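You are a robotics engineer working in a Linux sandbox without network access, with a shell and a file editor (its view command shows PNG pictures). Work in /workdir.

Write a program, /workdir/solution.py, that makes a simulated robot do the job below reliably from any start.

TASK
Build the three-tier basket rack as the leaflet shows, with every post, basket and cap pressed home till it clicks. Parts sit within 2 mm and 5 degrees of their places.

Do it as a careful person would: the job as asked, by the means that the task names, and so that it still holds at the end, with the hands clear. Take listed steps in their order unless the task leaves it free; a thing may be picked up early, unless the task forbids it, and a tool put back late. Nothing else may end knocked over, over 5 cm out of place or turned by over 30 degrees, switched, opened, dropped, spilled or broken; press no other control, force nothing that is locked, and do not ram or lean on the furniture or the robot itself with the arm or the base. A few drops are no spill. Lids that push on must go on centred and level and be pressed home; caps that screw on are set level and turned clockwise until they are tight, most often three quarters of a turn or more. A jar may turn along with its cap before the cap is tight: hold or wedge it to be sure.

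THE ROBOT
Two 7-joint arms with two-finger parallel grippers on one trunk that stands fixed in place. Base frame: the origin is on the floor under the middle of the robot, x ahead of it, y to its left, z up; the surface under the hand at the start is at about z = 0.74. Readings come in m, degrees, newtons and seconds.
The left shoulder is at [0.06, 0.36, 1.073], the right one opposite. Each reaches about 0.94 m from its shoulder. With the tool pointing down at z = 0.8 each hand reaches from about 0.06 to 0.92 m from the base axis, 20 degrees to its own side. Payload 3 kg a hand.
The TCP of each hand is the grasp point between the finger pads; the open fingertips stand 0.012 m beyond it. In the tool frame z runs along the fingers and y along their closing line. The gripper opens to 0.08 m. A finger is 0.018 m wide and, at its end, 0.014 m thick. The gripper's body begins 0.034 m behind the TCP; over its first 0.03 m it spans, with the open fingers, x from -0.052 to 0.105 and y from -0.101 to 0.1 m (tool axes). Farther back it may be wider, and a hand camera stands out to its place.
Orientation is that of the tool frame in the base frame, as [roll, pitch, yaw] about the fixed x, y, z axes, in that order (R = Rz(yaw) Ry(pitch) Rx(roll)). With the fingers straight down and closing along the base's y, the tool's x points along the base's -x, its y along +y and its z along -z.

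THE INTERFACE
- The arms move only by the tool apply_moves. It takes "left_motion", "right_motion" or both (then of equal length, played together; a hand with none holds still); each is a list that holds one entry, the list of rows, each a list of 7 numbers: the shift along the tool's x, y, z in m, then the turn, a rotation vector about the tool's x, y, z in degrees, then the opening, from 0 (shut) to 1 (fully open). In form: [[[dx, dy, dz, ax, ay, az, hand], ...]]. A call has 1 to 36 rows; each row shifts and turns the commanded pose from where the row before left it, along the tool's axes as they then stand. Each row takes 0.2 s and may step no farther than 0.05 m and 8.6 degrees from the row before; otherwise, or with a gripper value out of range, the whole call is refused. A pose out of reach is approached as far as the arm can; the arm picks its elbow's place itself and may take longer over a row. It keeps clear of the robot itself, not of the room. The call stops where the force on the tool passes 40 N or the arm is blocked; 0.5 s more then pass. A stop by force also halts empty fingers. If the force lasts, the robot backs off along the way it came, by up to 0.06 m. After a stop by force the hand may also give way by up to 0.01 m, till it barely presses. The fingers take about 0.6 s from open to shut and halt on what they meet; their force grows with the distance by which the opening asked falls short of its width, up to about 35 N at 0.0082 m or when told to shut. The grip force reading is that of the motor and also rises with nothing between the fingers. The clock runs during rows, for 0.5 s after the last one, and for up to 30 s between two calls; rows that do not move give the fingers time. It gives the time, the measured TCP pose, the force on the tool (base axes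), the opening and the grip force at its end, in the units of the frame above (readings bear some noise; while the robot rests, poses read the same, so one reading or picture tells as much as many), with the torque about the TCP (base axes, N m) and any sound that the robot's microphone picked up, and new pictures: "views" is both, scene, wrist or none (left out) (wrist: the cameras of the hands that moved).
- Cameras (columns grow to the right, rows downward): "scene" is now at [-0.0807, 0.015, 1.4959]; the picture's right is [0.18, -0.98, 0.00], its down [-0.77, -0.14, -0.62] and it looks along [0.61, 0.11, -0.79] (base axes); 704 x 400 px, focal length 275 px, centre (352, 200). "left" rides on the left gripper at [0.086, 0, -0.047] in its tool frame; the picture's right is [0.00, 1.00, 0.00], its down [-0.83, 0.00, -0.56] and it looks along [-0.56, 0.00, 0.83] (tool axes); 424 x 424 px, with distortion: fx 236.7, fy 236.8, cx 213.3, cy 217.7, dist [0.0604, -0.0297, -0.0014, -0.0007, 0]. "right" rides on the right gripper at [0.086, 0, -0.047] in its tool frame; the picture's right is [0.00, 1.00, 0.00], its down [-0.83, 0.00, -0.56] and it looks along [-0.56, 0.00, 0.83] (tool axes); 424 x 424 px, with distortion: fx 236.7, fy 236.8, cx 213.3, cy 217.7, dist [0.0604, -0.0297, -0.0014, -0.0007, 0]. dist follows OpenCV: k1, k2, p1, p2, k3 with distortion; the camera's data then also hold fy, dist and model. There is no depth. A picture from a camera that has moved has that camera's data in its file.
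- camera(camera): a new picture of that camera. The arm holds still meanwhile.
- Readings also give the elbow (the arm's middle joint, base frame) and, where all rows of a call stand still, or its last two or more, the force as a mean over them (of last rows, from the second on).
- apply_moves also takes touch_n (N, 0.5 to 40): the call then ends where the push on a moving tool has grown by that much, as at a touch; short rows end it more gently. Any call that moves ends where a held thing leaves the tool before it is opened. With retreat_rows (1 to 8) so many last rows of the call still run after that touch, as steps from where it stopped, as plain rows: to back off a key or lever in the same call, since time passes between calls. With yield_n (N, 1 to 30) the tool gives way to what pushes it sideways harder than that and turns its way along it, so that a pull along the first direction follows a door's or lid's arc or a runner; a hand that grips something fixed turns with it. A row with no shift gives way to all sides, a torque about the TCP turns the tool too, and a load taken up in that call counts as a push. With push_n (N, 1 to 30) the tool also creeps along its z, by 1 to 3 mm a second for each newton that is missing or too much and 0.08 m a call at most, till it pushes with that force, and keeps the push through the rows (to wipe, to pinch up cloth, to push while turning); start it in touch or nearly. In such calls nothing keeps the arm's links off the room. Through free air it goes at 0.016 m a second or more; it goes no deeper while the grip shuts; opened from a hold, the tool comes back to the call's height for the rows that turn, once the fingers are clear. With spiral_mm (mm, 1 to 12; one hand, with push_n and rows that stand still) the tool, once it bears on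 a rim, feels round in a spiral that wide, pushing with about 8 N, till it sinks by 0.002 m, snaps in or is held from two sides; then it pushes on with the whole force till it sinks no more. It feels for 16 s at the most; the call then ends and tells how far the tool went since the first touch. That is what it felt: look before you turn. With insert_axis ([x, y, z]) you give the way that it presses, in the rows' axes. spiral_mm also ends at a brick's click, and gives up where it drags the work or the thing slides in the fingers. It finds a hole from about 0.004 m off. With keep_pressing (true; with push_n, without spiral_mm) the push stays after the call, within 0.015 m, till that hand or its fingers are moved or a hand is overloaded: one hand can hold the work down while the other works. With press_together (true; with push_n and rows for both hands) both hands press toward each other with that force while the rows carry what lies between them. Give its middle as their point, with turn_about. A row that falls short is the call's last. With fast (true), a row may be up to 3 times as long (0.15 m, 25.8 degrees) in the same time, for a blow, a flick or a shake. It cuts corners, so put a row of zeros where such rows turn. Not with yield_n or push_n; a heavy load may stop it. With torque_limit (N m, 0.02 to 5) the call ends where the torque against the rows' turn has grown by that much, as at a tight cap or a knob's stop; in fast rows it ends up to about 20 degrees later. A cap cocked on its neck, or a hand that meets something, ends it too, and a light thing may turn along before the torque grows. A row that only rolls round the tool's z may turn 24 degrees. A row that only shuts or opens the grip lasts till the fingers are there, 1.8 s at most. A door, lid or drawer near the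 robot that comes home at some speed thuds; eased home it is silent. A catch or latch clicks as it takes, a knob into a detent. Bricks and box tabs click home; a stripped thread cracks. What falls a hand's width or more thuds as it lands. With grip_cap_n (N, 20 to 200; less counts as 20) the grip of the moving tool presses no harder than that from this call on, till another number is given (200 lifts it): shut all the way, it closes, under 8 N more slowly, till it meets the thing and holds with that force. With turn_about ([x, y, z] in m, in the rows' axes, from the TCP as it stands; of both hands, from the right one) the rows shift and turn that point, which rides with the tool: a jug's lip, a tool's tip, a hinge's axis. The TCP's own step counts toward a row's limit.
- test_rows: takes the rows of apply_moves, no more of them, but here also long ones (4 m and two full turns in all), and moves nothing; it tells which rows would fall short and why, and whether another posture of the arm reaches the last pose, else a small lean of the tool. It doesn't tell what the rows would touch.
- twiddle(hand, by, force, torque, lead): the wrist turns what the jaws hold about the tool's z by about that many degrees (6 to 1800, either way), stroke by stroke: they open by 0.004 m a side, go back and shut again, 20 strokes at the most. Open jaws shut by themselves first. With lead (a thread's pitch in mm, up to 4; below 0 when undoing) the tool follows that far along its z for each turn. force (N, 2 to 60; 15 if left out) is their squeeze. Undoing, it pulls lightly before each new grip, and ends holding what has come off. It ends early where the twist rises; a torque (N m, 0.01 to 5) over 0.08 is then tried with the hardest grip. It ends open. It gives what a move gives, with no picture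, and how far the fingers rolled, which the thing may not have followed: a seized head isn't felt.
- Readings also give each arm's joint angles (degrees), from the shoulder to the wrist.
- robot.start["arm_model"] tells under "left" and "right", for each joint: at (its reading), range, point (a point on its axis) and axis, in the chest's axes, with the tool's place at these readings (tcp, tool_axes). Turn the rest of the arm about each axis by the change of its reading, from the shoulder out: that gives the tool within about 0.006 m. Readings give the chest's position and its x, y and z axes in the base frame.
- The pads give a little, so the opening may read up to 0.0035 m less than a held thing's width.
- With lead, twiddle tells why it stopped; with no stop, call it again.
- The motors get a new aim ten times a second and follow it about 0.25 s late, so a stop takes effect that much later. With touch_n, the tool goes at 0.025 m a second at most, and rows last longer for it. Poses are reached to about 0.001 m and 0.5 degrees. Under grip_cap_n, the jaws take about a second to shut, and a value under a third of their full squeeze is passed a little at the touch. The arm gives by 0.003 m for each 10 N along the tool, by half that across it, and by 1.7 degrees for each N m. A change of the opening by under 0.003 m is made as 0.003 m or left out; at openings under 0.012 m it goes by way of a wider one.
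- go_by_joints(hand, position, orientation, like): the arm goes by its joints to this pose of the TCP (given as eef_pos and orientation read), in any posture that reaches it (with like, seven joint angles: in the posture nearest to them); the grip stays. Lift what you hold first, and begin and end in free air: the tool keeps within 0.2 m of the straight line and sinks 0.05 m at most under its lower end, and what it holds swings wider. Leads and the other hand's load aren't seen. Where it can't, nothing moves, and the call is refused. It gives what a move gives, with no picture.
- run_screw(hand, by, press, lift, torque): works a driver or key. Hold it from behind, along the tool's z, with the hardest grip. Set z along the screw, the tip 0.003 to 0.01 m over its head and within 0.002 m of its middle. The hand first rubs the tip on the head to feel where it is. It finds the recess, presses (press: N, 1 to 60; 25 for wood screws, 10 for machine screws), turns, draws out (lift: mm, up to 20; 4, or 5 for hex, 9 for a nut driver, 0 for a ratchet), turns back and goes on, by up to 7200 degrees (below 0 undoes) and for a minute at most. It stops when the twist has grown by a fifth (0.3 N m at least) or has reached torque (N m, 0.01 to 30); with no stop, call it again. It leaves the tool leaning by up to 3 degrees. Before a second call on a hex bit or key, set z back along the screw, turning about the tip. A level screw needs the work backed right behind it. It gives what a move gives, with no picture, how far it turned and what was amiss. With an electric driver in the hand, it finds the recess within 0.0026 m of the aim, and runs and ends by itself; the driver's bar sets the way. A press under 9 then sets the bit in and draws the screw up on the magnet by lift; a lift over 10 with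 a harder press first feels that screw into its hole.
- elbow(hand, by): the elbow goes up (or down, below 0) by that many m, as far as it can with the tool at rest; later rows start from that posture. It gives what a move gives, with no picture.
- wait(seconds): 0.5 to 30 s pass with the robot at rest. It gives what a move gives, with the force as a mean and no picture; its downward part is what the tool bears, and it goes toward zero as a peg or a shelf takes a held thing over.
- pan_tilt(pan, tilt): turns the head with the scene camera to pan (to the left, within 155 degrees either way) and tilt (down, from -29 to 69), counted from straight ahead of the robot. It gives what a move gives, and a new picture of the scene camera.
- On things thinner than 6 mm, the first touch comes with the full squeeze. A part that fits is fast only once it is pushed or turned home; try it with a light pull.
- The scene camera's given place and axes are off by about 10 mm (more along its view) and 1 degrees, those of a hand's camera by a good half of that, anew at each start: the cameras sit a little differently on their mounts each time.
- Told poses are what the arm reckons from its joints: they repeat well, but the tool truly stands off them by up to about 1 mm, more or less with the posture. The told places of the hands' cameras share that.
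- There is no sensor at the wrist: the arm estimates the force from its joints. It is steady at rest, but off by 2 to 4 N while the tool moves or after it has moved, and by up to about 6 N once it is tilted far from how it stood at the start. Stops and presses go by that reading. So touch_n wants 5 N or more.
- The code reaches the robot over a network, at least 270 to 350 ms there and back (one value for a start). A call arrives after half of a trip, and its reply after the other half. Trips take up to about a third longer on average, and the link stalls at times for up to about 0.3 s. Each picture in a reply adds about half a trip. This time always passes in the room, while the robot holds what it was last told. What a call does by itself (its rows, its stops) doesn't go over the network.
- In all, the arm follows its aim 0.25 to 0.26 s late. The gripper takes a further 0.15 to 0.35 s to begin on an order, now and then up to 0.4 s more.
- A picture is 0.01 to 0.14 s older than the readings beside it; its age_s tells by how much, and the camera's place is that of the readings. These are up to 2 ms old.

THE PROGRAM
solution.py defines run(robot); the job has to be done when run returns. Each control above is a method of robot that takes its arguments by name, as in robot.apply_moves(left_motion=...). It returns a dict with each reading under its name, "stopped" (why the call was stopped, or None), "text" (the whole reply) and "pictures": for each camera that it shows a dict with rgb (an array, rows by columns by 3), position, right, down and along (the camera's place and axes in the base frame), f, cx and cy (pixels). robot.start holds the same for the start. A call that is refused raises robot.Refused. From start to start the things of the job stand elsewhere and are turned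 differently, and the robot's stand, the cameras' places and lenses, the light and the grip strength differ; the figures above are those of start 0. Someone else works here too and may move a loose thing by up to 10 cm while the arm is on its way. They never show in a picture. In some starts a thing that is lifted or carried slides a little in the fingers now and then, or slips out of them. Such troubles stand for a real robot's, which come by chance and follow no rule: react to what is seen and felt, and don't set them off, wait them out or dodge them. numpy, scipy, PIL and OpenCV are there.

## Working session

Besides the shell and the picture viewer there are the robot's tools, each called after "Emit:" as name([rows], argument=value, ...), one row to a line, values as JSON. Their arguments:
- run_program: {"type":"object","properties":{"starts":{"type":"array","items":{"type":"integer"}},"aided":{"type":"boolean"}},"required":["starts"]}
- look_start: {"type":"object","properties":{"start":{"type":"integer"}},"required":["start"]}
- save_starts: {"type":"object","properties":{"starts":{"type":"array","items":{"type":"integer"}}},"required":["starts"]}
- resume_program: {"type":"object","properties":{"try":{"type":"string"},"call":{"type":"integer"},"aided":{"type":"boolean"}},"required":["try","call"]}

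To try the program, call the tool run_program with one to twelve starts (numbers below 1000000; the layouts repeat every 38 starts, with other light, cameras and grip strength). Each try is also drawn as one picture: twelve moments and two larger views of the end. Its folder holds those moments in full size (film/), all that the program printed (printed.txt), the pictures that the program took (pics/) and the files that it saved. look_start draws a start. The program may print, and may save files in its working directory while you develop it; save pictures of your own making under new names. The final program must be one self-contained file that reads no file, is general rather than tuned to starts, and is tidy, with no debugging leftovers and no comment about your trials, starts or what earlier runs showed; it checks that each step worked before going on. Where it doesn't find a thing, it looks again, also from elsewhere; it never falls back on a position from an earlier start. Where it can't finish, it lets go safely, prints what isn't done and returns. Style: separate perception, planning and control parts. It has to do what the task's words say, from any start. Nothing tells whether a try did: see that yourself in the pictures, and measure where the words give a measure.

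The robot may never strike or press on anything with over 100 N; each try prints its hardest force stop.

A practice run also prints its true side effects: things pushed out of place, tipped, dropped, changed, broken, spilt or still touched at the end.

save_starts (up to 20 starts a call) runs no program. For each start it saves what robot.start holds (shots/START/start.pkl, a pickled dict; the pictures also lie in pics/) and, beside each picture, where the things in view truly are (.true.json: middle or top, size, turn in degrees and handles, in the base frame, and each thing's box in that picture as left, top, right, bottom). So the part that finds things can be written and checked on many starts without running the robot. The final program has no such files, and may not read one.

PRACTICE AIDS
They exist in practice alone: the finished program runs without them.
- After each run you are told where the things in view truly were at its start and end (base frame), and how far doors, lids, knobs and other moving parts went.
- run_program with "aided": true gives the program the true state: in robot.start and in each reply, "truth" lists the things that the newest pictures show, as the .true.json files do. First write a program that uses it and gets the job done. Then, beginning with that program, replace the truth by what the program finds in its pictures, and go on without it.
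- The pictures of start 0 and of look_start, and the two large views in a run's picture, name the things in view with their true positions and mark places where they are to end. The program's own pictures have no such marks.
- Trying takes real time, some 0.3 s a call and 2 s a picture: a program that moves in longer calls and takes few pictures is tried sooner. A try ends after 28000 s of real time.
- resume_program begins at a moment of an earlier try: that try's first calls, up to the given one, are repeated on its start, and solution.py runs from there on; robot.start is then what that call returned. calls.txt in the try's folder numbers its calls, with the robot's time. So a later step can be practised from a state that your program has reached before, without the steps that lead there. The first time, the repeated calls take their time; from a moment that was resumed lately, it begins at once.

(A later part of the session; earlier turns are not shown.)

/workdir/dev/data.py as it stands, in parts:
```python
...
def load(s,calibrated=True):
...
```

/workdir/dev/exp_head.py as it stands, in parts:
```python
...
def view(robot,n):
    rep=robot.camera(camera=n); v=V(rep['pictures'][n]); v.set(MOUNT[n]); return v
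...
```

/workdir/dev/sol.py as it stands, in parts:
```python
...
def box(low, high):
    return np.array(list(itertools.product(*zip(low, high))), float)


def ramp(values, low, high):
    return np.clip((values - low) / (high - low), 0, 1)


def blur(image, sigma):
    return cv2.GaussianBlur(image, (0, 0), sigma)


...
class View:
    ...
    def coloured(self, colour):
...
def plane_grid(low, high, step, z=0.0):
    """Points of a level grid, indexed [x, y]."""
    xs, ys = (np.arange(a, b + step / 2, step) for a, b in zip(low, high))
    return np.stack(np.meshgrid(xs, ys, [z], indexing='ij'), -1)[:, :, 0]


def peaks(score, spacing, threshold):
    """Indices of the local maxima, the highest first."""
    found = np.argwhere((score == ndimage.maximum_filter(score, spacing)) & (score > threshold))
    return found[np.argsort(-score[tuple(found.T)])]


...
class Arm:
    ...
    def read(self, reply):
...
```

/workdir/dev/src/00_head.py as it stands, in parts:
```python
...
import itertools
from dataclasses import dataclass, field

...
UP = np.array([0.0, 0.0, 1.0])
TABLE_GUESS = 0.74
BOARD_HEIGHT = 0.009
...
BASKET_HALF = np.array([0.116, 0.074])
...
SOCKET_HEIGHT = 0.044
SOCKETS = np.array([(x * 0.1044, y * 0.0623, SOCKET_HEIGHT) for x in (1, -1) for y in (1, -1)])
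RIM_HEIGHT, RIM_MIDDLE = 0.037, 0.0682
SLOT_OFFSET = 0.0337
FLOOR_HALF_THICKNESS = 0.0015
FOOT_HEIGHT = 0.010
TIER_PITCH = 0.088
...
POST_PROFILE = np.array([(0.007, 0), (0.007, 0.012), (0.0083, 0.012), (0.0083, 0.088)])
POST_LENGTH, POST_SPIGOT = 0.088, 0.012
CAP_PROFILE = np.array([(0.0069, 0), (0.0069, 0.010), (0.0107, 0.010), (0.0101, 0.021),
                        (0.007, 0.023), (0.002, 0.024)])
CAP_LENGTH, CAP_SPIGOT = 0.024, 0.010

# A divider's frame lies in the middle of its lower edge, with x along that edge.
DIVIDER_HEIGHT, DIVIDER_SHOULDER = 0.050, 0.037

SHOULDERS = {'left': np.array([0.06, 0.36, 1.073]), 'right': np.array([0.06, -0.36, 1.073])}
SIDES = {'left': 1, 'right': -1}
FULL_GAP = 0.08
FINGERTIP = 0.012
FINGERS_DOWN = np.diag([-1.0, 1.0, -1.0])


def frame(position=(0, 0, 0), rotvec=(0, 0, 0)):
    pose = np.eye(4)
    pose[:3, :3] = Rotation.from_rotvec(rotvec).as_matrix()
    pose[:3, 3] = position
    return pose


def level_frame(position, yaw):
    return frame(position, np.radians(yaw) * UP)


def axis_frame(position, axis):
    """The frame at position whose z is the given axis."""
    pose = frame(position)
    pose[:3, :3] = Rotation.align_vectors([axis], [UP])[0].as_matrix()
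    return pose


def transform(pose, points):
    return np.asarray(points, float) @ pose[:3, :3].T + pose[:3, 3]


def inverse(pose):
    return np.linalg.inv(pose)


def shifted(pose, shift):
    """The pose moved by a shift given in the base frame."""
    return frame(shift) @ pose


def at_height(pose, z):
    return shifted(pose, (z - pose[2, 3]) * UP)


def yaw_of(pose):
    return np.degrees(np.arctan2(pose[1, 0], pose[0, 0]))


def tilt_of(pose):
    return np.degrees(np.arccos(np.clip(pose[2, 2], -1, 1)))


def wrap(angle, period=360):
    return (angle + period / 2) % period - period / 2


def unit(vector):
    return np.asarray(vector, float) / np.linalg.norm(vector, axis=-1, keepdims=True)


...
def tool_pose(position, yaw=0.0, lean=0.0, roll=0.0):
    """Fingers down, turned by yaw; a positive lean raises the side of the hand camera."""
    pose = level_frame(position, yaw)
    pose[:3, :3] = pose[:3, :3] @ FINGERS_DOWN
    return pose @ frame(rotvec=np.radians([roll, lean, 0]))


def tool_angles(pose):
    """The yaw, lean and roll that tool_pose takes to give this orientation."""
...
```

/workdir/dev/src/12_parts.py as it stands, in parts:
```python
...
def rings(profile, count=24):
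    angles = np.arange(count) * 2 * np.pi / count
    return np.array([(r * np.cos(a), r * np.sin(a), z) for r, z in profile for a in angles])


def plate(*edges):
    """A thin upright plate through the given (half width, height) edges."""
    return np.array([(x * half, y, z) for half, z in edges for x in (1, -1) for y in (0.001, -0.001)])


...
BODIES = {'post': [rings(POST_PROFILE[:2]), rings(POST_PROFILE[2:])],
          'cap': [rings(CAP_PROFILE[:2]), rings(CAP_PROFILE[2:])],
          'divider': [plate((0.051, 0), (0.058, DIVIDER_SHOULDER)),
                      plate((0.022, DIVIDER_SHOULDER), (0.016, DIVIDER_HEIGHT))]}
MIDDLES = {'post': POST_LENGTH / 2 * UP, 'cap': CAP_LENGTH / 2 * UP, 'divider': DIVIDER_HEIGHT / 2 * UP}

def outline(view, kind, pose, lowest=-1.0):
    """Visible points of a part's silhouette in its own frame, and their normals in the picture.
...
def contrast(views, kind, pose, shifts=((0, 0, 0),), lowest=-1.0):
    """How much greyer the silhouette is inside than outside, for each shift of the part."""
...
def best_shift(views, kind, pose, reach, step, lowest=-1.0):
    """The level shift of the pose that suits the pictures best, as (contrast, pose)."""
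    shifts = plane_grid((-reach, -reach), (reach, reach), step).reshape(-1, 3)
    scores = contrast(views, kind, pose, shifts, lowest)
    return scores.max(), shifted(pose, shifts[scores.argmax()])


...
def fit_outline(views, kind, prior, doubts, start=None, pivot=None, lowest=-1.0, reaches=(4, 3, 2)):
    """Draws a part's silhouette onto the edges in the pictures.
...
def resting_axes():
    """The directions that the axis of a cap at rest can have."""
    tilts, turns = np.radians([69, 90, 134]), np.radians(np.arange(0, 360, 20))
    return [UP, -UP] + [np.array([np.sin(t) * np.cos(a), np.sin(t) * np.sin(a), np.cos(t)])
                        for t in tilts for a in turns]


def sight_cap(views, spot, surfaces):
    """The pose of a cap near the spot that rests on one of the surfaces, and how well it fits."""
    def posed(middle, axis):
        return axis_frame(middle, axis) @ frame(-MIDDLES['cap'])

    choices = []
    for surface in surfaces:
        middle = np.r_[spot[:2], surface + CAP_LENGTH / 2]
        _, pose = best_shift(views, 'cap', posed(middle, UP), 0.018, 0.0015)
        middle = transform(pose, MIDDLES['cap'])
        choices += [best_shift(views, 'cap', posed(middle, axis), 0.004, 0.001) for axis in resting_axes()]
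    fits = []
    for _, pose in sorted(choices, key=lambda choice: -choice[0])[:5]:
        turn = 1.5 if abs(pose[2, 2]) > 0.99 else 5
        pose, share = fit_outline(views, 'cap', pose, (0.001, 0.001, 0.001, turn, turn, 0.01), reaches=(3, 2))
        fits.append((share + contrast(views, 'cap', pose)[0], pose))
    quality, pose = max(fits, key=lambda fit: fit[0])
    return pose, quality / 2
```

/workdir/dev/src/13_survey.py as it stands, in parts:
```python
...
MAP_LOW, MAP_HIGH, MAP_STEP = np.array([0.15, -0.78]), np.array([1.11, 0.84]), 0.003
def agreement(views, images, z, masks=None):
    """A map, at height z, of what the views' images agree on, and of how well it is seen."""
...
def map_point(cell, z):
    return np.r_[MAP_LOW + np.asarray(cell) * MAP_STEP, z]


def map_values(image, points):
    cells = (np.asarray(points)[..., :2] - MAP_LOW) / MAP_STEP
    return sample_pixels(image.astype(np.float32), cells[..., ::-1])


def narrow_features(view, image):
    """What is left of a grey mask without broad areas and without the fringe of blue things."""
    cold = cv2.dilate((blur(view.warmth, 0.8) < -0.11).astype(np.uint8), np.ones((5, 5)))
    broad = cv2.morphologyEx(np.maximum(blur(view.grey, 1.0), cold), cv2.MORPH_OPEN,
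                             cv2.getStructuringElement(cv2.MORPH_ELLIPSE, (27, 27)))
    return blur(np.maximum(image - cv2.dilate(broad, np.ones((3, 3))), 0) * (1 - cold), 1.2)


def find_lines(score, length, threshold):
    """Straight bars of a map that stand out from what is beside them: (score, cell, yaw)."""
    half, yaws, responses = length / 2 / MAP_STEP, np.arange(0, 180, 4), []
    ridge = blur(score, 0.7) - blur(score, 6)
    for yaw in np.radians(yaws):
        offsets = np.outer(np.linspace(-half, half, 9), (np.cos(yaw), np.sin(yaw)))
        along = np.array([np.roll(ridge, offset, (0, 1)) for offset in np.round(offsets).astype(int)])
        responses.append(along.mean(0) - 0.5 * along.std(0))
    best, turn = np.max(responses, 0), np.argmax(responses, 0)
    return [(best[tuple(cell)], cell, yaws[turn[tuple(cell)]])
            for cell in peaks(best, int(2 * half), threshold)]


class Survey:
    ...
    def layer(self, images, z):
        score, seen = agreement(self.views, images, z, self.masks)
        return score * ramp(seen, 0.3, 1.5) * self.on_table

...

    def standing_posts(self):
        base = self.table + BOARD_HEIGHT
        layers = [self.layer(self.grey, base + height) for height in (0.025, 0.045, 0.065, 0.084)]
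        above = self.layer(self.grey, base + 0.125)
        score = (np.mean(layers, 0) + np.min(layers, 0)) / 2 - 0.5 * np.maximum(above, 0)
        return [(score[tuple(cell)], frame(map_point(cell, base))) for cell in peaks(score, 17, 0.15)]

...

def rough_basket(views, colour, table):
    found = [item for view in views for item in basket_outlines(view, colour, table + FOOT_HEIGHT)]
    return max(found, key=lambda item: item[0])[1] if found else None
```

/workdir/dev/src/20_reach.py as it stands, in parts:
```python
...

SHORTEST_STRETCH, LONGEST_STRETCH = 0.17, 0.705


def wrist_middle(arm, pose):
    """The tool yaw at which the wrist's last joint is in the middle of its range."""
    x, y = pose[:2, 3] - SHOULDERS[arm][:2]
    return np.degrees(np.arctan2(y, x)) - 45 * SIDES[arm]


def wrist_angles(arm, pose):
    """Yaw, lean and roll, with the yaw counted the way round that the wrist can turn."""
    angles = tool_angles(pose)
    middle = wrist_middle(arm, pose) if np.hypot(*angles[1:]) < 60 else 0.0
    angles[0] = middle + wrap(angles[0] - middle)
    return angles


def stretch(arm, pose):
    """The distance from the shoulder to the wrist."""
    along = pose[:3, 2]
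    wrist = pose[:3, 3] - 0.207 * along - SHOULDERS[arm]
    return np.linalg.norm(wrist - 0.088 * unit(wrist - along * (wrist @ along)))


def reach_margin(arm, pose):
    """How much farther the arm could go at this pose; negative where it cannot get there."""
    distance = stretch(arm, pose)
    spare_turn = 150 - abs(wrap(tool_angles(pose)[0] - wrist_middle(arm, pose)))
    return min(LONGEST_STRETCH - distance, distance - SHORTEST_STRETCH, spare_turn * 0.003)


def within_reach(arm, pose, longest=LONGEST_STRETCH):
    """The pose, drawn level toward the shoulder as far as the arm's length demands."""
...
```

View /tmp/m1.png

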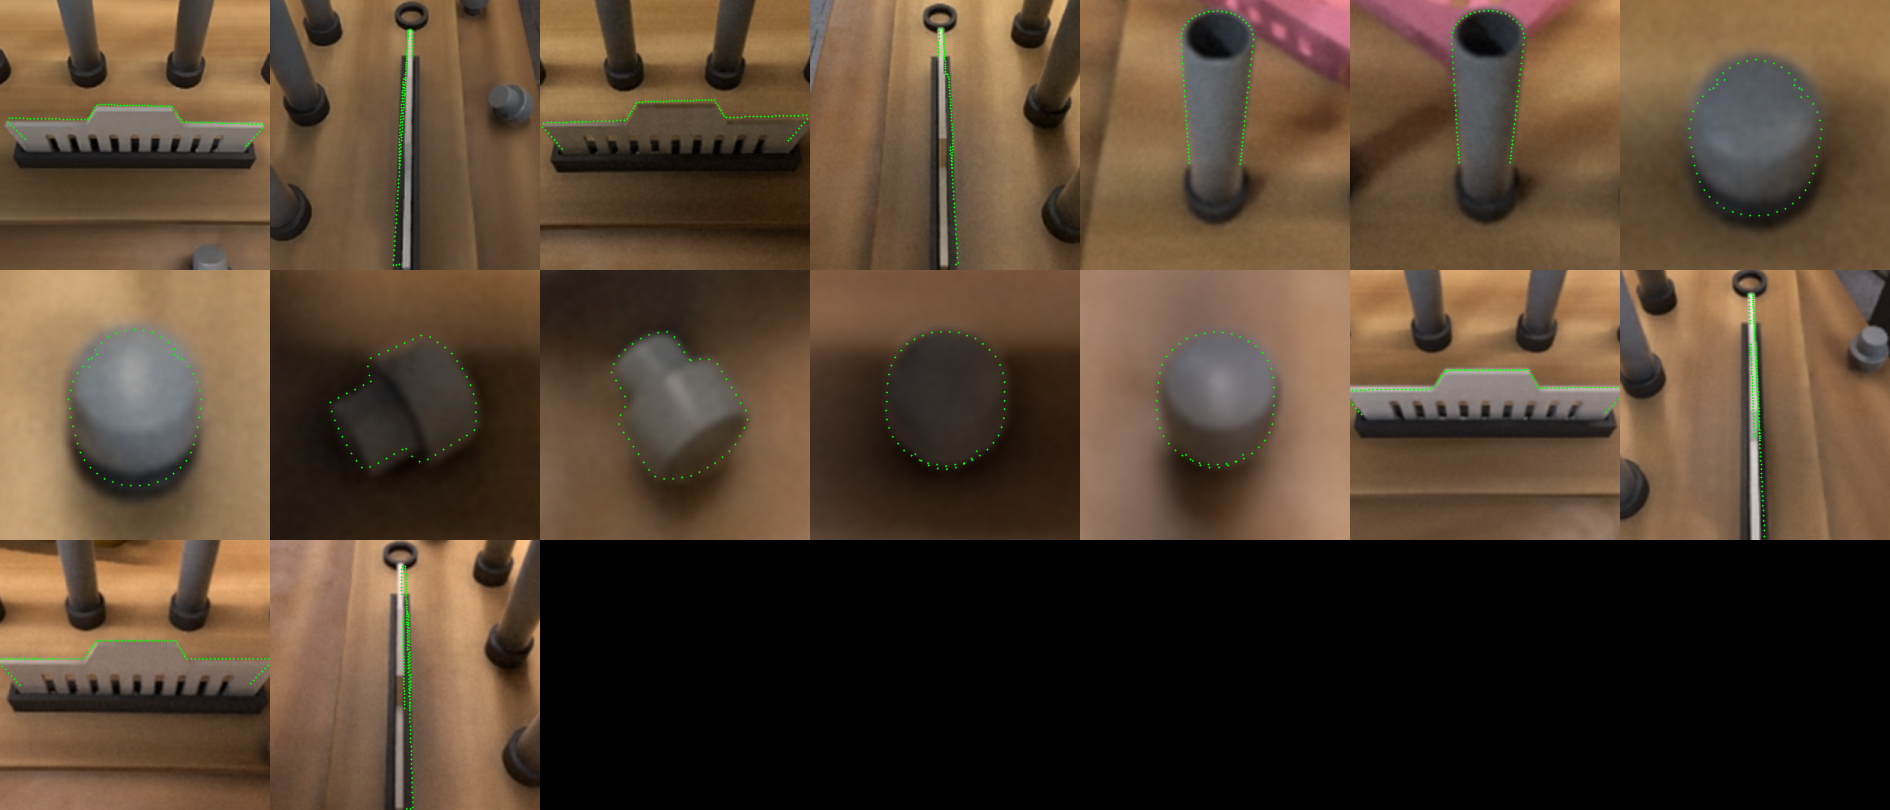

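```bash
cd /workdir/dev; python3 - <<'E'
s=open('src/12_parts.py').read()
s=s.replace('''          'divider': [plate((0.051, 0)''','''          'cap in ring': [rings([(0.0105, 0), (0.0105, 0.006)]), rings(CAP_PROFILE[2:])],
          'divider': [plate((0.051, 0)''')
s=s.replace('''MIDDLES = {'post': POST_LENGTH / 2 * UP, 'cap': CAP_LENGTH / 2 * UP, 'divider': DIVIDER_HEIGHT / 2 * UP}''',
'''MIDDLES = {kind: np.vstack(bodies)[:, 2].max() / 2 * UP for kind, bodies in BODIES.items()}''')
i=s.index('def sight_cap')
s=s[:i]+'''def centred(kind, middle, axis):
    return axis_frame(middle, axis) @ frame(-MIDDLES[kind])


def sight_cap(views, spot, surfaces):
    """The pose of a cap that rests on one of the surfaces near the spot, or None."""
    choices = []
    for surface in surfaces:
        upright = frame(np.r_[spot[:2], surface])
        middle = transform(best_shift(views, 'cap', upright, 0.018, 0.0015)[1], MIDDLES['cap'])
        for kind, axis in [('cap in ring', UP)] + [('cap', axis) for axis in resting_axes()]:
            choices.append((*best_shift(views, kind, centred(kind, middle, axis), 0.004, 0.001), kind))
    fits = []
    for _, pose, kind in sorted(choices, key=lambda choice: -choice[0])[:6]:
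        turn = 1.5 if abs(pose[2, 2]) > 0.99 else 5
        pose, share = fit_outline(views, kind, pose, (0.001, 0.001, 0.001, turn, turn, 0.01), reaches=(3, 2))
        fits.append((share + contrast(views, kind, pose)[0], pose))
    quality, pose = max(fits, key=lambda fit: fit[0])
    log('   cap fits', [(round(q, 2), round(tilt_of(p)), round(p[2, 3], 4)) for q, p in fits])  #DBG
    return pose if quality > 0.9 else None


def follow(view, kind, pose):
    """The pose of a resting part after a small shift, or None if it is no longer there."""
    _, start = best_shift([view], kind, pose, 0.006, 0.001)
    pose, share = fit_outline([view], kind, start, (0.001, 0.001, 0.0004, 1, 1, 0.01), reaches=(3, 2))
    log('   follow', round(share, 2), fmt(pose))  #DBG
    return pose if share > 0.4 else None


def sight_held(view, kind, held):
    """A post's or cap's pose in the tool frame, starting from the expected one, or None."""
    grip = transform(inverse(held), (0, 0, 0.003)) * UP
    pose, share = fit_outline([view], kind, view.tool @ held, (0.001, 0.0007, 0.0005, 0.5, 0.8, 0.01),
                              pivot=grip, reaches=(6, 4, 3, 2))
    log('   held', round(share, 2), fmt(held), '->', fmt(inverse(view.tool) @ pose))  #DBG
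    return inverse(view.tool) @ pose if share > 0.4 else None


'''
open('src/12_parts.py','w').write(s)

s=open('src/00_head.py').read()
s=s.replace('''SHOULDERS = {''','''# A board's frame lies under the middle of its divider, with x pointing to the row of posts.
BOARD_LOW, BOARD_HIGH = np.array([-0.035, -0.13]), np.array([0.23, 0.13])
BOARD_POSTS = np.array([(0.058, y, 0) for y in (-0.09, -0.03, 0.03, 0.09)])
BOARD_RINGS = np.array([(0.003, y, 0) for y in (-0.105, 0.105)])

SHOULDERS = {''')
s=s.replace('''def frame(position''','''def log(*items):  #DBG
    print(*items)  #DBG


def fmt(pose):  #DBG
    a = Rotation.from_matrix(pose[:3, :3]).as_euler('xyz', degrees=True)  #DBG
    return '(%.1f %.1f %.1f | %.1f %.1f %.1f)' % (*(pose[:3, 3] * 1e3), *a)  #DBG


def frame(position''',1)
s=s.replace('''    pose = frame(position)
    pose[:3, :3] = Rotation.align_vectors([axis], [UP])[0].as_matrix()
    return pose
''','''    hinge = np.cross(UP, axis)
    sine = np.linalg.norm(hinge)
    return frame(position, np.arctan2(sine, axis[2]) * (hinge / sine if sine > 1e-9 else np.eye(3)[0]))
''')
open('src/00_head.py','w').write(s)

s=open('src/13_survey.py').read()
old=s[s.index('    def standing_posts'):s.index('def rough_basket')]
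new='''    def post_map(self):
        base = self.table + BOARD_HEIGHT
        layers = [self.layer(self.grey, base + height) for height in (0.025, 0.045, 0.065, 0.084)]
        above = self.layer(self.grey, base + 0.125)
        return (np.mean(layers, 0) + np.min(layers, 0)) / 2 - 0.5 * np.maximum(above, 0)

    def boards(self):
        """The two boards, each known by its row of posts and the divider in front of it."""
        posts = blur(self.post_map(), 1.0)
        plates = blur(self.layer(self.grey, self.table + BOARD_HEIGHT + 0.03), 1.0)
        marks = [(posts, point) for point in BOARD_POSTS] + \\
                [(plates * 0.3, (0, y, 0)) for y in np.linspace(-0.045, 0.045, 5)]
        yaws = np.arange(-30, 31, 1.5)
        scores = np.array([sum(moved(image, -transform(level_frame((0, 0, 0), yaw), point))
                               for image, point in marks) for yaw in yaws])
        return [level_frame(map_point(cell, self.table + BOARD_HEIGHT), yaws[scores[:, cell[0], cell[1]].argmax()])
                for cell in peaks(scores.max(0), int(0.6 / MAP_STEP), 1.2)[:2]]

    def standing_posts(self):
        score = self.post_map()
        return [map_point(cell, self.table) for cell in peaks(score, 17, 0.3)]

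    def standing_dividers(self):
        score = self.layer(self.pale, self.table + BOARD_HEIGHT + DIVIDER_SHOULDER - 0.005)
        return [level_frame(map_point(cell, self.table), yaw) for _, cell, yaw in find_lines(score, 0.1, 0.1)]

    def small_things(self):
        height = self.table + 0.018
        score = blur(self.layer(self.pale, height), 1.0)
        score -= blur(score, 7)
        log('   small', [round(float(score[tuple(cell)]), 2) for cell in peaks(score, 11, 0.2)])  #DBG
        return [map_point(cell, height) for cell in peaks(score, 11, 0.3)]

    def front_edge(self, y):
        """The x at which the table begins, around this y."""
        column = int((y - MAP_LOW[1]) / MAP_STEP)
        woody = np.median(self.wood[:, max(column - 50, 0):column + 50], axis=1) > 0.6
        return MAP_LOW[0] + MAP_STEP * np.argmax(ndimage.binary_opening(woody, np.ones(8)))

    def scenery(self, nearest_x):
        """Points that fill the broad white and blue things at the back: the leaflet and the like."""
        points = [np.zeros((0, 3))]
        for images, height in (([view.pale for view in self.views], 0.3),
                               ([view.coloured('blue').astype(np.float32) for view in self.views], 0.11)):
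            score, _ = agreement(self.views, images, self.table, self.masks)
            solid = ndimage.binary_opening(blur(score, 2) > 0.5, np.ones((9, 9)))
            border = np.argwhere(solid & ~ndimage.binary_erosion(solid))[::4] * MAP_STEP + MAP_LOW
            points += [np.column_stack([border, np.full(len(border), z)])[border[:, 0] > nearest_x]
                       for z in self.table + np.arange(height, 0, -0.025)]
        return np.vstack(points)


'''
s=s.replace(old,new)
s=s.replace('''def narrow_features''','''def moved(image, shift):
    """A map moved by a shift in metres."""
    matrix = np.array([[1, 0, shift[1] / MAP_STEP], [0, 1, shift[0] / MAP_STEP]])
    return cv2.warpAffine(image.astype(np.float32), matrix, image.shape[::-1])


def narrow_features''')
s=s.replace('''        offsets = np.outer(np.linspace(-half, half, 9), (np.cos(yaw), np.sin(yaw)))
        along = np.array([np.roll(ridge, offset, (0, 1)) for offset in np.round(offsets).astype(int)])
''','''        along = np.array([moved(ridge, (step * np.cos(yaw), step * np.sin(yaw)))
                          for step in np.linspace(-length / 2, length / 2, 9)])
''').replace("half, yaws, responses = length / 2 / MAP_STEP, np.arange(0, 180, 4), []","yaws, responses = np.arange(0, 180, 4), []").replace("int(2 * half)","int(length / MAP_STEP)")
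open('src/13_survey.py','w').write(s)
E
cat > src/21_world.py <<'E'
def block(low, high, step=0.008):
    """Points that fill a box."""
    axes = [np.linspace(a, b, int(np.ceil((b - a) / step)) + 1) for a, b in zip(low, high)]
    return np.stack(np.meshgrid(*axes), -1).reshape(-1, 3)


def basket_points():
    points = block((*-BASKET_HALF, 0), (*BASKET_HALF, SOCKET_HEIGHT))
    x, y, z = np.abs(points).T
    points[:, 2] = np.where(x < 0.06, np.minimum(z, RIM_HEIGHT), z)
    return points[(x > 0.1) | (y > 0.06) | (z == 0)]


COLOURS = ('blue', 'pink', 'yellow')
POINTS = {'post': rings([(0.0083, z) for z in np.linspace(0, POST_LENGTH, 12)], 6),
          'cap': rings(CAP_PROFILE, 8),
          'divider': block((-0.058, 0, 0), (0.058, 0, DIVIDER_HEIGHT)),
          **dict.fromkeys(COLOURS, basket_points())}
HOLDER_POINTS = np.vstack([rings([(0.011, 0.004), (0.011, 0.011)], 8) + post for post in BOARD_POSTS]
                          + [rings([(0.0105, 0.006)], 8) + ring for ring in BOARD_RINGS]
                          + [block((-0.005, -0.056, 0.004), (0.005, 0.056, 0.011))])


@dataclass(eq=False)
class Part:
    """A post, cap or divider, or a basket, whose kind is its colour."""
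    kind: str
    pose: np.ndarray

    @property
    def middle(self):
        return transform(self.pose, MIDDLES.get(self.kind, 0.02 * UP))

    def points(self):
        return transform(self.pose, POINTS[self.kind])


@dataclass
class World:
    """What is known about the table."""
    table: float = TABLE_GUESS
    front_edge: float = 0.0
    bare: np.ndarray = None                             # map of where bare wood was seen
    scenery: np.ndarray = None                          # points of things that are not ours
    boards: list = field(default_factory=list)
    loose: list = field(default_factory=list)
    rack: np.ndarray = None                             # pose of the rack's top basket
    tiers: int = 0
    filled: list = field(default_factory=list)          # that basket's sockets with a post or cap
    slotted: list = field(default_factory=list)         # its slots with a divider

    def parts(self, kind):
        return [part for part in self.loose if part.kind == kind]

    def board_depth(self, points):
        """How far inside a board's outline the points are; negative outside."""
        local = [transform(inverse(board), points)[..., :2] for board in self.boards]
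        return np.max([np.minimum(xy - BOARD_LOW, BOARD_HIGH - xy).min(-1) for xy in local], 0)

    def ground(self, points, margin=0.0):
        return self.table + BOARD_HEIGHT * (self.board_depth(points) > -margin)

    def seat(self, kind, place):
        """The pose of a part that is home in a socket or slot of the top basket."""
        if kind == 'divider':
            return self.rack @ level_frame((place * SLOT_OFFSET, 0, FLOOR_HALF_THICKNESS), 90)
        return self.rack @ frame(SOCKETS[place] - SPIGOTS[kind] * UP)

    def open_places(self, kind):
        if kind == 'divider':
            return [slot for slot in (1, -1) if slot not in self.slotted]
        return [socket for socket in range(4) if socket not in self.filled]

    def rack_parts(self):
        parts = []
        for tier in range(self.tiers):
            below = (tier + 1 - self.tiers) * TIER_PITCH * UP
            parts.append(Part(COLOURS[tier], shifted(self.rack, below)))
            kind = 'cap' if tier == 2 else 'post'
            sockets = self.filled if tier + 1 == self.tiers else range(4)
            parts += [Part(kind, shifted(self.seat(kind, socket), below)) for socket in sockets]
        return parts + [Part('divider', self.seat('divider', slot)) for slot in self.slotted]

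    def obstacles(self, without=()):
        return np.vstack([part.points() for part in self.loose + self.rack_parts() if part not in without]
                         + [transform(board, HOLDER_POINTS) for board in self.boards] + [self.scenery])


def hand_boxes(opening):
    """The hand as boxes in the tool frame, (low, high); the two finger ends come first."""
    half = opening / 2
    return np.array([((-0.009, half, -0.012), (0.009, half + 0.014, FINGERTIP)),
                     ((-0.009, -half - 0.014, -0.012), (0.009, -half, FINGERTIP)),
                     ((-0.011, half + 0.004, -0.034), (0.011, half + 0.026, -0.014)),
                     ((-0.011, -half - 0.026, -0.034), (0.011, -half - 0.004, -0.014)),
                     ((-0.035, -0.102, -0.11), (0.035, 0.102, -0.034)),
                     ((-0.052, -0.05, -0.11), (0.105, 0.05, -0.034)),
                     ((-0.06, -0.06, -0.26), (0.06, 0.06, -0.11))])


def box_distance(boxes, tool, points):
    """The least distance between the points and boxes that ride on the tool; negative inside."""
    local = transform(inverse(tool), points[np.abs(points - tool[:3, 3]).max(1) < 0.3])[:, None]
    beyond = np.maximum(boxes[:, 0] - local, local - boxes[:, 1])
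    distance = np.linalg.norm(np.maximum(beyond, 0), axis=2) + np.minimum(beyond.max(2), 0)
    return distance.min(initial=0.1)


def clearance(arm, tool, opening, points, load=None):
    """The room left around the hand, its load and the forearm."""
    boxes = hand_boxes(opening)
    if load is not None:
        boxes = np.vstack([boxes, [[load.points().min(0), load.points().max(0)]]])
    wrist = transform(tool, (0, 0, -0.207))
    toward_elbow = unit(unit(SHOULDERS[arm] - wrist) + 0.2 * UP)
    forearm = wrist + np.outer((0.088, 0.17, 0.25), toward_elbow)
    high = points[points[:, 2] > wrist[2] - 0.12]
    return min(box_distance(boxes, tool, points),
               np.linalg.norm(high[:, None] - forearm, axis=2).min(initial=1.0) - 0.07)


def height_over_ground(world, tool, boxes):
    corners = transform(tool, np.vstack([box(low, high) for low, high in boxes]))
    return (corners[:, 2] - world.ground(corners, 0.003)).min()


def pose_cost(world, arm, tool, opening, points, least_room=0.003):
    """How cramped and strained the arm is at a pose; infinite where it cannot be."""
    reach = reach_margin(arm, tool)
    if reach < 0 or height_over_ground(world, tool, hand_boxes(opening)[2:]) < 0.003:
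        return np.inf
    room = clearance(arm, tool, opening, points)
    if room < least_room:
        return np.inf
    across = max(0.0, -SIDES[arm] * tool[1, 3])
    return 2 * (1 - ramp(room, 0, 0.02)) ** 2 + (1 - ramp(reach, 0, 0.05)) + 3 * across + 10 * max(0, across - 0.15)


def tool_path(arm, start, goal, step=0.042, turn=7.5, pivot=(0, 0, 0)):
    """Evenly spaced poses up to the goal, along which the pivot goes straight."""
    ends = [wrist_angles(arm, pose) for pose in (start, goal)]
    points = [transform(pose, pivot) for pose in (start, goal)]
    sweep = np.linalg.norm(ends[1] - ends[0])
    length = np.linalg.norm(points[1] - points[0]) + np.radians(sweep) * np.linalg.norm(pivot)
    count = max(1, int(np.ceil(length / step)), int(np.ceil(sweep / turn)))
    longest = max(LONGEST_STRETCH, stretch(arm, start), stretch(arm, goal)) + 0.002
    poses = [tool_pose(points[0] + u * (points[1] - points[0]), *(ends[0] + u * (ends[1] - ends[0])))
             @ frame(-np.asarray(pivot)) for u in np.arange(1, count + 1) / count]
    return [within_reach(arm, pose, longest) for pose in poses]


def plan_route(world, arm, start, goal, opening, load, pivot):
    """Up, across and down: the waypoints of the lowest crossing that passes over everything."""
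    hang = 0.02 if load is None else max(0.02, load.points()[:, 2].max())
    points = world.obstacles() if world.boards else np.zeros((0, 3))
    routes = []
    for height in np.arange(world.table + 0.115 + hang, world.table + 0.43, 0.02):
        ends = [at_height(pose, max(height, pose[2, 3])) for pose in (start, goal)]
        ends = [within_reach(arm, end, max(LONGEST_STRETCH, stretch(arm, pose)) + 0.005)
                for end, pose in zip(ends, (start, goal))]
        room = min(clearance(arm, pose, opening, points, load)
                   for pose in ends[:1] + tool_path(arm, *ends, 0.04, 15, pivot))
        routes.append((room, ends))
        if room > 0.025:
            break
    ends = max(routes, key=lambda route: route[0])[1]
    waypoints = [start, *ends, goal]
    return [pose for before, pose in zip(waypoints, waypoints[1:])
            if not np.allclose(before, pose, atol=1e-5)] or [goal]


E
cat > src/22_plans.py <<'E'
@dataclass
class Grasp:
    """A way to take a part, and what can be done with the part when it is held so."""
    tool: np.ndarray
    opening: float
    width: float
    purpose: str                                        # 'fit', 'hand over' or 'set down'
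    cost: float
    arm: str = None


def turned_tools(part, leans):
    """Tool orientations, at the origin, whose fingers close across the axis of a post or cap."""
    axis = part.pose[:3, 2]
    if abs(axis[2]) > 0.95:
        yaws = np.arange(-180, 180, 15)
    else:
        yaws = np.degrees(np.arctan2(axis[1], axis[0])) + np.array([0, 180])
    return [(tool_pose((0, 0, 0), yaw, lean), wrap(yaw), lean) for yaw in yaws for lean in leans]


def pads_on(world, tool, point, opening):
    """The tool with the middle of its pads on the point, or as near as the ground allows."""
    tool = shifted(tool, point) @ frame((0, 0, -0.003))
    return shifted(tool, max(0.0, 0.002 - height_over_ground(world, tool, hand_boxes(opening)[:2])) * UP)


def righting_lean(axis_in_tool):
    """The tool's lean that stands a held part's axis upright, or upside down if that is nearer."""
    return wrap(np.degrees(np.arctan2(-axis_in_tool[0], axis_in_tool[2])), 180)


def post_grasps(world, part):
    if tilt_of(part.pose) < 15:
        top = transform(part.pose, (POST_LENGTH - POST_GRIP) * UP)
        return [Grasp(shifted(tool, top), 0.036, 0.0162, 'fit', abs(yaw) / 90)
                for tool, yaw, _ in turned_tools(part, [0])]
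    grasps = []
    for tool, _, lean in turned_tools(part, (0, 15, 30)):
        top_is_free = tool[:3, 0] @ part.pose[:3, 2] < 0 and lean == 0
        grasps.append(Grasp(pads_on(world, tool, transform(part.pose, 0.028 * UP), 0.032), 0.032, 0.0162,
                            'hand over' if top_is_free else 'set down', 0 if top_is_free else 4 + lean / 15))
    return grasps


def cap_grasps(world, part):
    tilt, axis, grasps = tilt_of(part.pose), part.pose[:3, 2], []
    if tilt < 15:
        for tool, yaw, lean in turned_tools(part, (0, 15, 30, -15)):
            tool = shifted(tool, transform(part.pose, CAP_GRIP * UP))
            grasps.append(Grasp(tool, 0.036, 0.0205, 'fit' if lean == 0 else 'set down',
                                abs(yaw) / 180 + (lean != 0) * 3 + abs(lean) / 15))
        return grasps
    for tool, _, lean in turned_tools(part, (-18, -9, 0, 10, 20, 30, 40)):
        seen_from_tool = tool[:3, :3].T @ axis
        needed = righting_lean(seen_from_tool)
        left_over = abs(needed - np.clip(needed, *SETTING_LEANS))
        wrong_way_up = (seen_from_tool[2] > 0) != (tilt > 110)
        cost = (9 if wrong_way_up else left_over / 10) + abs(lean) / 60 + 4 * (tilt > 110)
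        grasps.append(Grasp(pads_on(world, tool, transform(part.pose, 0.016 * UP), 0.036),
                            0.036, 0.0205, 'set down', cost))
    if tilt > 110:
        for tool, yaw, _ in turned_tools(part, (0, 180 - tilt) if tilt < 165 else (0,)):
            if tool[:3, 2] @ axis > 0.96:
                tool = shifted(tool, part.pose[:3, 3]) @ frame((0, 0, -STEM_GRIP))
                grasps.append(Grasp(tool, 0.030, 0.0132, 'hand over', abs(yaw) / 180))
    return grasps


def divider_grasps(world, part):
    top = transform(part.pose, DIVIDER_GRIP * UP)
    return [Grasp(tool_pose(top, yaw), 0.022, 0.0015, 'fit', abs(wrap(yaw + 60 * np.sign(top[1]))) / 180)
            for yaw in yaw_of(part.pose) + np.array([0, 180])]


def basket_grasps(world, part):
    """Across the middle of a long rim, leaning along it if need be."""
    return [Grasp(part.pose @ tool_pose((along, wall * RIM_MIDDLE, RIM_GRIP + abs(lean) * 5e-5), yaw, lean),
                  0.032, 0.014, 'fit', abs(lean) / 12 + abs(along) * 30)
            for wall in (1, -1) for yaw in (0, 180) for lean in (0, 10, -10, 20, -20)
            for along in (0, 0.012, -0.012)]


def rate_grasps(world, part, arms, without=()):
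    """The possible grasps of a part by these arms, the best first."""
    choices = {'post': post_grasps, 'cap': cap_grasps, 'divider': divider_grasps}.get(part.kind, basket_grasps)
    points, own, rated = world.obstacles([part, *without]), part.points(), []
    points = points[np.abs(points - part.middle).max(1) < 0.45]
    for grasp, arm in itertools.product(choices(world, part), arms):
        cost = pose_cost(world, arm, grasp.tool, grasp.opening, points)
        if np.isfinite(cost) and box_distance(hand_boxes(grasp.opening)[4:], grasp.tool, own) > 0.005:
            rated.append(replace(grasp, cost=grasp.cost + cost, arm=arm))
    return sorted(rated, key=lambda grasp: grasp.cost)


def basket_placing(arm, held, target):
    """The tool pose that puts a held basket on the target, either way round, and its cost."""
    tools = [target @ level_frame((0, 0, 0), turn) @ inverse(held) for turn in (0, 180)]
    reach, tool = max(((min(reach_margin(arm, tool), reach_margin(arm, shifted(tool, 0.05 * UP))), tool)
                       for tool in tools), key=lambda item: item[0])
    return tool, 2 * (1 - ramp(reach, 0, 0.06)) if reach > 0 else np.inf


def plan_basket_grasp(world, part, target, without=()):
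    """The best grasp from which the basket can also be put on the target, or None."""
    rated = [(grasp.cost + basket_placing(grasp.arm, inverse(grasp.tool) @ part.pose, target)[1], grasp)
             for grasp in rate_grasps(world, part, SIDES, without)]
    cost, grasp = min(rated, key=lambda item: item[0], default=(np.inf, None))
    return grasp if np.isfinite(cost) else None


def footprint_distance(pose, points):
    """The level distance of points from a basket's outline."""
    beyond = np.abs(transform(inverse(pose), points)[..., :2]) - BASKET_HALF
    return np.linalg.norm(np.maximum(beyond, 0), axis=-1)


def plan_rack_place(world):
    """A place between the boards where both arms reach the rack and have room beside it."""
    middle = np.mean([board[:3, 3] for board in world.boards], 0)
    tall = np.vstack([part.points() for part in world.loose if part.kind not in ('cap', 'blue')] + [world.scenery])
    caps = np.array([part.middle for part in world.parts('cap')]).reshape(-1, 3)
    outline_points = np.pad(box(-BASKET_HALF, BASKET_HALF), ((0, 0), (0, 1)))
    choices = []
    for x, y in itertools.product(np.arange(max(0.42, world.front_edge + 0.105), 0.78, 0.015),
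                                  middle[1] + np.arange(-0.04, 0.041, 0.01)):
        pose = level_frame((x, y, world.table + FOOT_HEIGHT), 90)
        tops = [tool_pose(socket + 0.28 * UP) for socket in transform(pose, SOCKETS)]
        reach = np.array([[reach_margin(arm, top) for arm in SIDES] for top in tops])
        to_caps = footprint_distance(pose, caps)
        cost = (40 * np.maximum(0.03 - reach.max(1), 0).sum() + 0.3 * (reach < 0).sum()
                + 100 * max(0.0, world.board_depth(transform(pose, outline_points)).max() + 0.015)
                + 40 * max(0.0, 0.09 - footprint_distance(pose, tall).min())
                + 0.7 * (to_caps < CAP_ROOM).sum() + 5 * abs(y - middle[1]) + abs(x - 0.5))
        choices.append((cost, pose))
    return min(choices, key=lambda choice: choice[0])[1]


def plan_fitting(world, arm, kind, held, place):
    """The tool pose at which a held part is home, with the camera over the basket: (cost, pose)."""
    seat = world.seat(kind, place)
    inward = -20 * np.sign(seat[1, 3] - world.rack[1, 3])
    choices = []
    for turn in (0, 180) if kind == 'divider' else np.arange(0, 360, 10):
        tool = seat @ level_frame((0, 0, 0), turn) @ inverse(held)
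        reach = min(reach_margin(arm, tool), reach_margin(arm, shifted(tool, 0.04 * UP)))
        cost = abs(wrap(tool_angles(tool)[0] - inward)) / 90 + 1 - ramp(reach, 0, 0.03)
        choices.append((cost if reach > 0 else np.inf, tool))
    return min(choices, key=lambda choice: choice[0])


def best_place(world, arm, kind, held):
    """The open socket or slot that this arm should fill next, and its cost: own side first."""
    choices = [(np.inf, None)]
    for place in world.open_places(kind):
        x, y = world.seat(kind, place)[:2, 3] - world.rack[:2, 3]
        cost = plan_fitting(world, arm, kind, held, place)[0]
        own_side = y * SIDES[arm] > 0
        choices.append((0.1 * cost - x if own_side else cost + 5 + x, place))
    return min(choices, key=lambda choice: choice[0])


def plan_inspection(world, part):
    """An arm and two tool poses from which it sees a small part unhidden, from two sides."""
    points = world.obstacles([part])
    points = points[np.abs(points - part.middle).max(1) < 0.45]
    choices = []
    for arm, yaw, (ahead, above) in itertools.product(SIDES, np.arange(-180, 180, 20),
                                                      ((0.02, 0.09), (0.02, 0.13), (-0.04, 0.13), (0.07, 0.13))):
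        tool = tool_pose(part.middle, yaw) @ frame((ahead, 0, -above))
        cost = pose_cost(world, arm, tool, 0.06, points, least_room=0.01)
        if np.isfinite(cost):
            camera = transform(tool, CAMERA_PLACE)
            sight_line = part.middle + np.outer(np.linspace(-0.12, 1, 20), camera - part.middle)
            hidden = 1 - ramp(cKDTree(points).query(sight_line)[0].min(), 0.01, 0.025)
            floor_behind = sight_line[0, 0] - 0.02 < world.front_edge
            choices.append((cost + 3 * hidden + 2 * floor_behind + 8 * above + abs(yaw) / 300
                            + 10 * abs(ahead - 0.02), arm, yaw, tool))
    pairs = [(first[0] + second[0], first[1], first[3], second[3])
             for first, second in itertools.combinations(choices, 2)
             if first[1] == second[1] and 55 < abs(wrap(first[2] - second[2])) < 125]
    return min(pairs, key=lambda pair: pair[0])[1:] if pairs else None


def plan_setting_down(world, arm, load, rack, next_arms):
    """A tool pose that stands the load on a clear, flat spot where one of next_arms can take it."""
    points = world.obstacles()
    spots = plane_grid(MAP_LOW, MAP_HIGH, 0.015, world.table).reshape(-1, 3)
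    depth = world.board_depth(spots)
    flat = cv2.erode(world.bare.astype(np.uint8), np.ones((17, 17)))
    spots = spots[((depth > 0.025) | ((depth < -0.02) & (map_values(flat, spots) > 0.99)))
                  & (spots[:, 0] > world.front_edge + 0.045) & (footprint_distance(rack, spots) > CAP_ROOM + 0.02)]
    room = cKDTree(points[:, :2]).query(spots[:, :2])[0]
    spots, room = spots[room > 0.03], room[room > 0.03]
    reach = np.array([min(reach_margin(arm, tool), max(reach_margin(other, tool) for other in next_arms))
                      for tool in map(tool_pose, spots + 0.05 * UP)])
    costs = (3 * (1 - ramp(room, 0.03, 0.09)) + 3 * (1 - ramp(reach, 0, 0.1))
             + 2 * (1 - ramp(spots[:, 0] - world.front_edge, 0.045, 0.1))
             + 2 * (1 - ramp(footprint_distance(rack, spots), CAP_ROOM, 0.2))
             + 3 * np.linalg.norm(spots - rack[:3, 3], axis=1))
    axis = load.pose[:3, 2]
    lean = np.clip(righting_lean(axis), *SETTING_LEANS) if abs(axis[2]) > 0.3 or load.kind == 'cap' else 0.0
    choices = []
    for number in np.argsort(costs + 100 * (reach < 0))[:25]:
        for yaw in np.arange(-180, 180, 30):
            tool = tool_pose((0, 0, 0), yaw, lean)
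            body = transform(tool @ load.pose, np.vstack(BODIES[load.kind]))
            tool = shifted(tool, np.r_[spots[number, :2] - body[:, :2].mean(0),
                                       world.ground(spots[number]) - body[:, 2].min()])
            cost = pose_cost(world, arm, tool, 0.036, points, least_room=0.008)
            choices.append((cost + costs[number] + abs(wrap(yaw + 45 * SIDES[arm])) / 180, tool))
    cost, tool = min(choices, key=lambda choice: choice[0], default=(np.inf, None))
    return tool if np.isfinite(cost) else None


def plan_hand_over(world, giver, load):
    """Tool poses of both hands, with the top of the giver's load pointing at the other hand."""
    side = SIDES[giver]
    taker = tool_pose((0.5, -0.02 * side, world.table + 0.41), -90 * side, 90)
    part = taker @ STANDARD_HOLDS[load.kind]
    tools = [part @ level_frame((0, 0, 0), turn) @ inverse(load.pose) for turn in np.arange(0, 360, 2)]
    return max(tools, key=lambda tool: tool[2, 0] - tool[2, 2]), taker


E
python3 - <<'E'
s=open('/workdir/dev/src/20_reach.py').read()
s=s.replace('''SHORTEST_STRETCH, LONGEST_STRETCH = 0.17, 0.705
''','''SHORTEST_STRETCH, LONGEST_STRETCH = 0.17, 0.705
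CAP_ROOM = 0.09                 # a cap nearer than this to the rack cannot be picked up
SETTING_LEANS = (-20, 42)       # how far the tool can lean with its fingers at the table

# Where the tool's point is put: below a post's top, and above the other parts' own frames.
POST_GRIP, CAP_GRIP, STEM_GRIP, DIVIDER_GRIP, RIM_GRIP = 0.012, 0.0235, 0.004, 0.046, 0.0425
STANDARD_HOLDS = {kind: inverse(tool_pose(height * UP)) for kind, height in
                  (('post', POST_LENGTH - POST_GRIP), ('cap', CAP_GRIP), ('divider', DIVIDER_GRIP))}
''')
open('/workdir/dev/src/20_reach.py','w').write(s)
s=open('/workdir/dev/src/00_head.py').read()
s=s.replace("POST_LENGTH, POST_SPIGOT = 0.088, 0.012\n","").replace("CAP_LENGTH, CAP_SPIGOT = 0.024, 0.010\n","POST_LENGTH = 0.088\nSPIGOTS = {'post': 0.012, 'cap': 0.010}\n")
s=s.replace("FINGERTIP = 0.012\n","FINGERTIP = 0.012\nCAMERA_PLACE = np.array([0.086, 0.0, -0.047])\n").replace("import dataclass, field","import dataclass, field, replace")
open('/workdir/dev/src/00_head.py','w').write(s)
E
```

```text
(no output)
```

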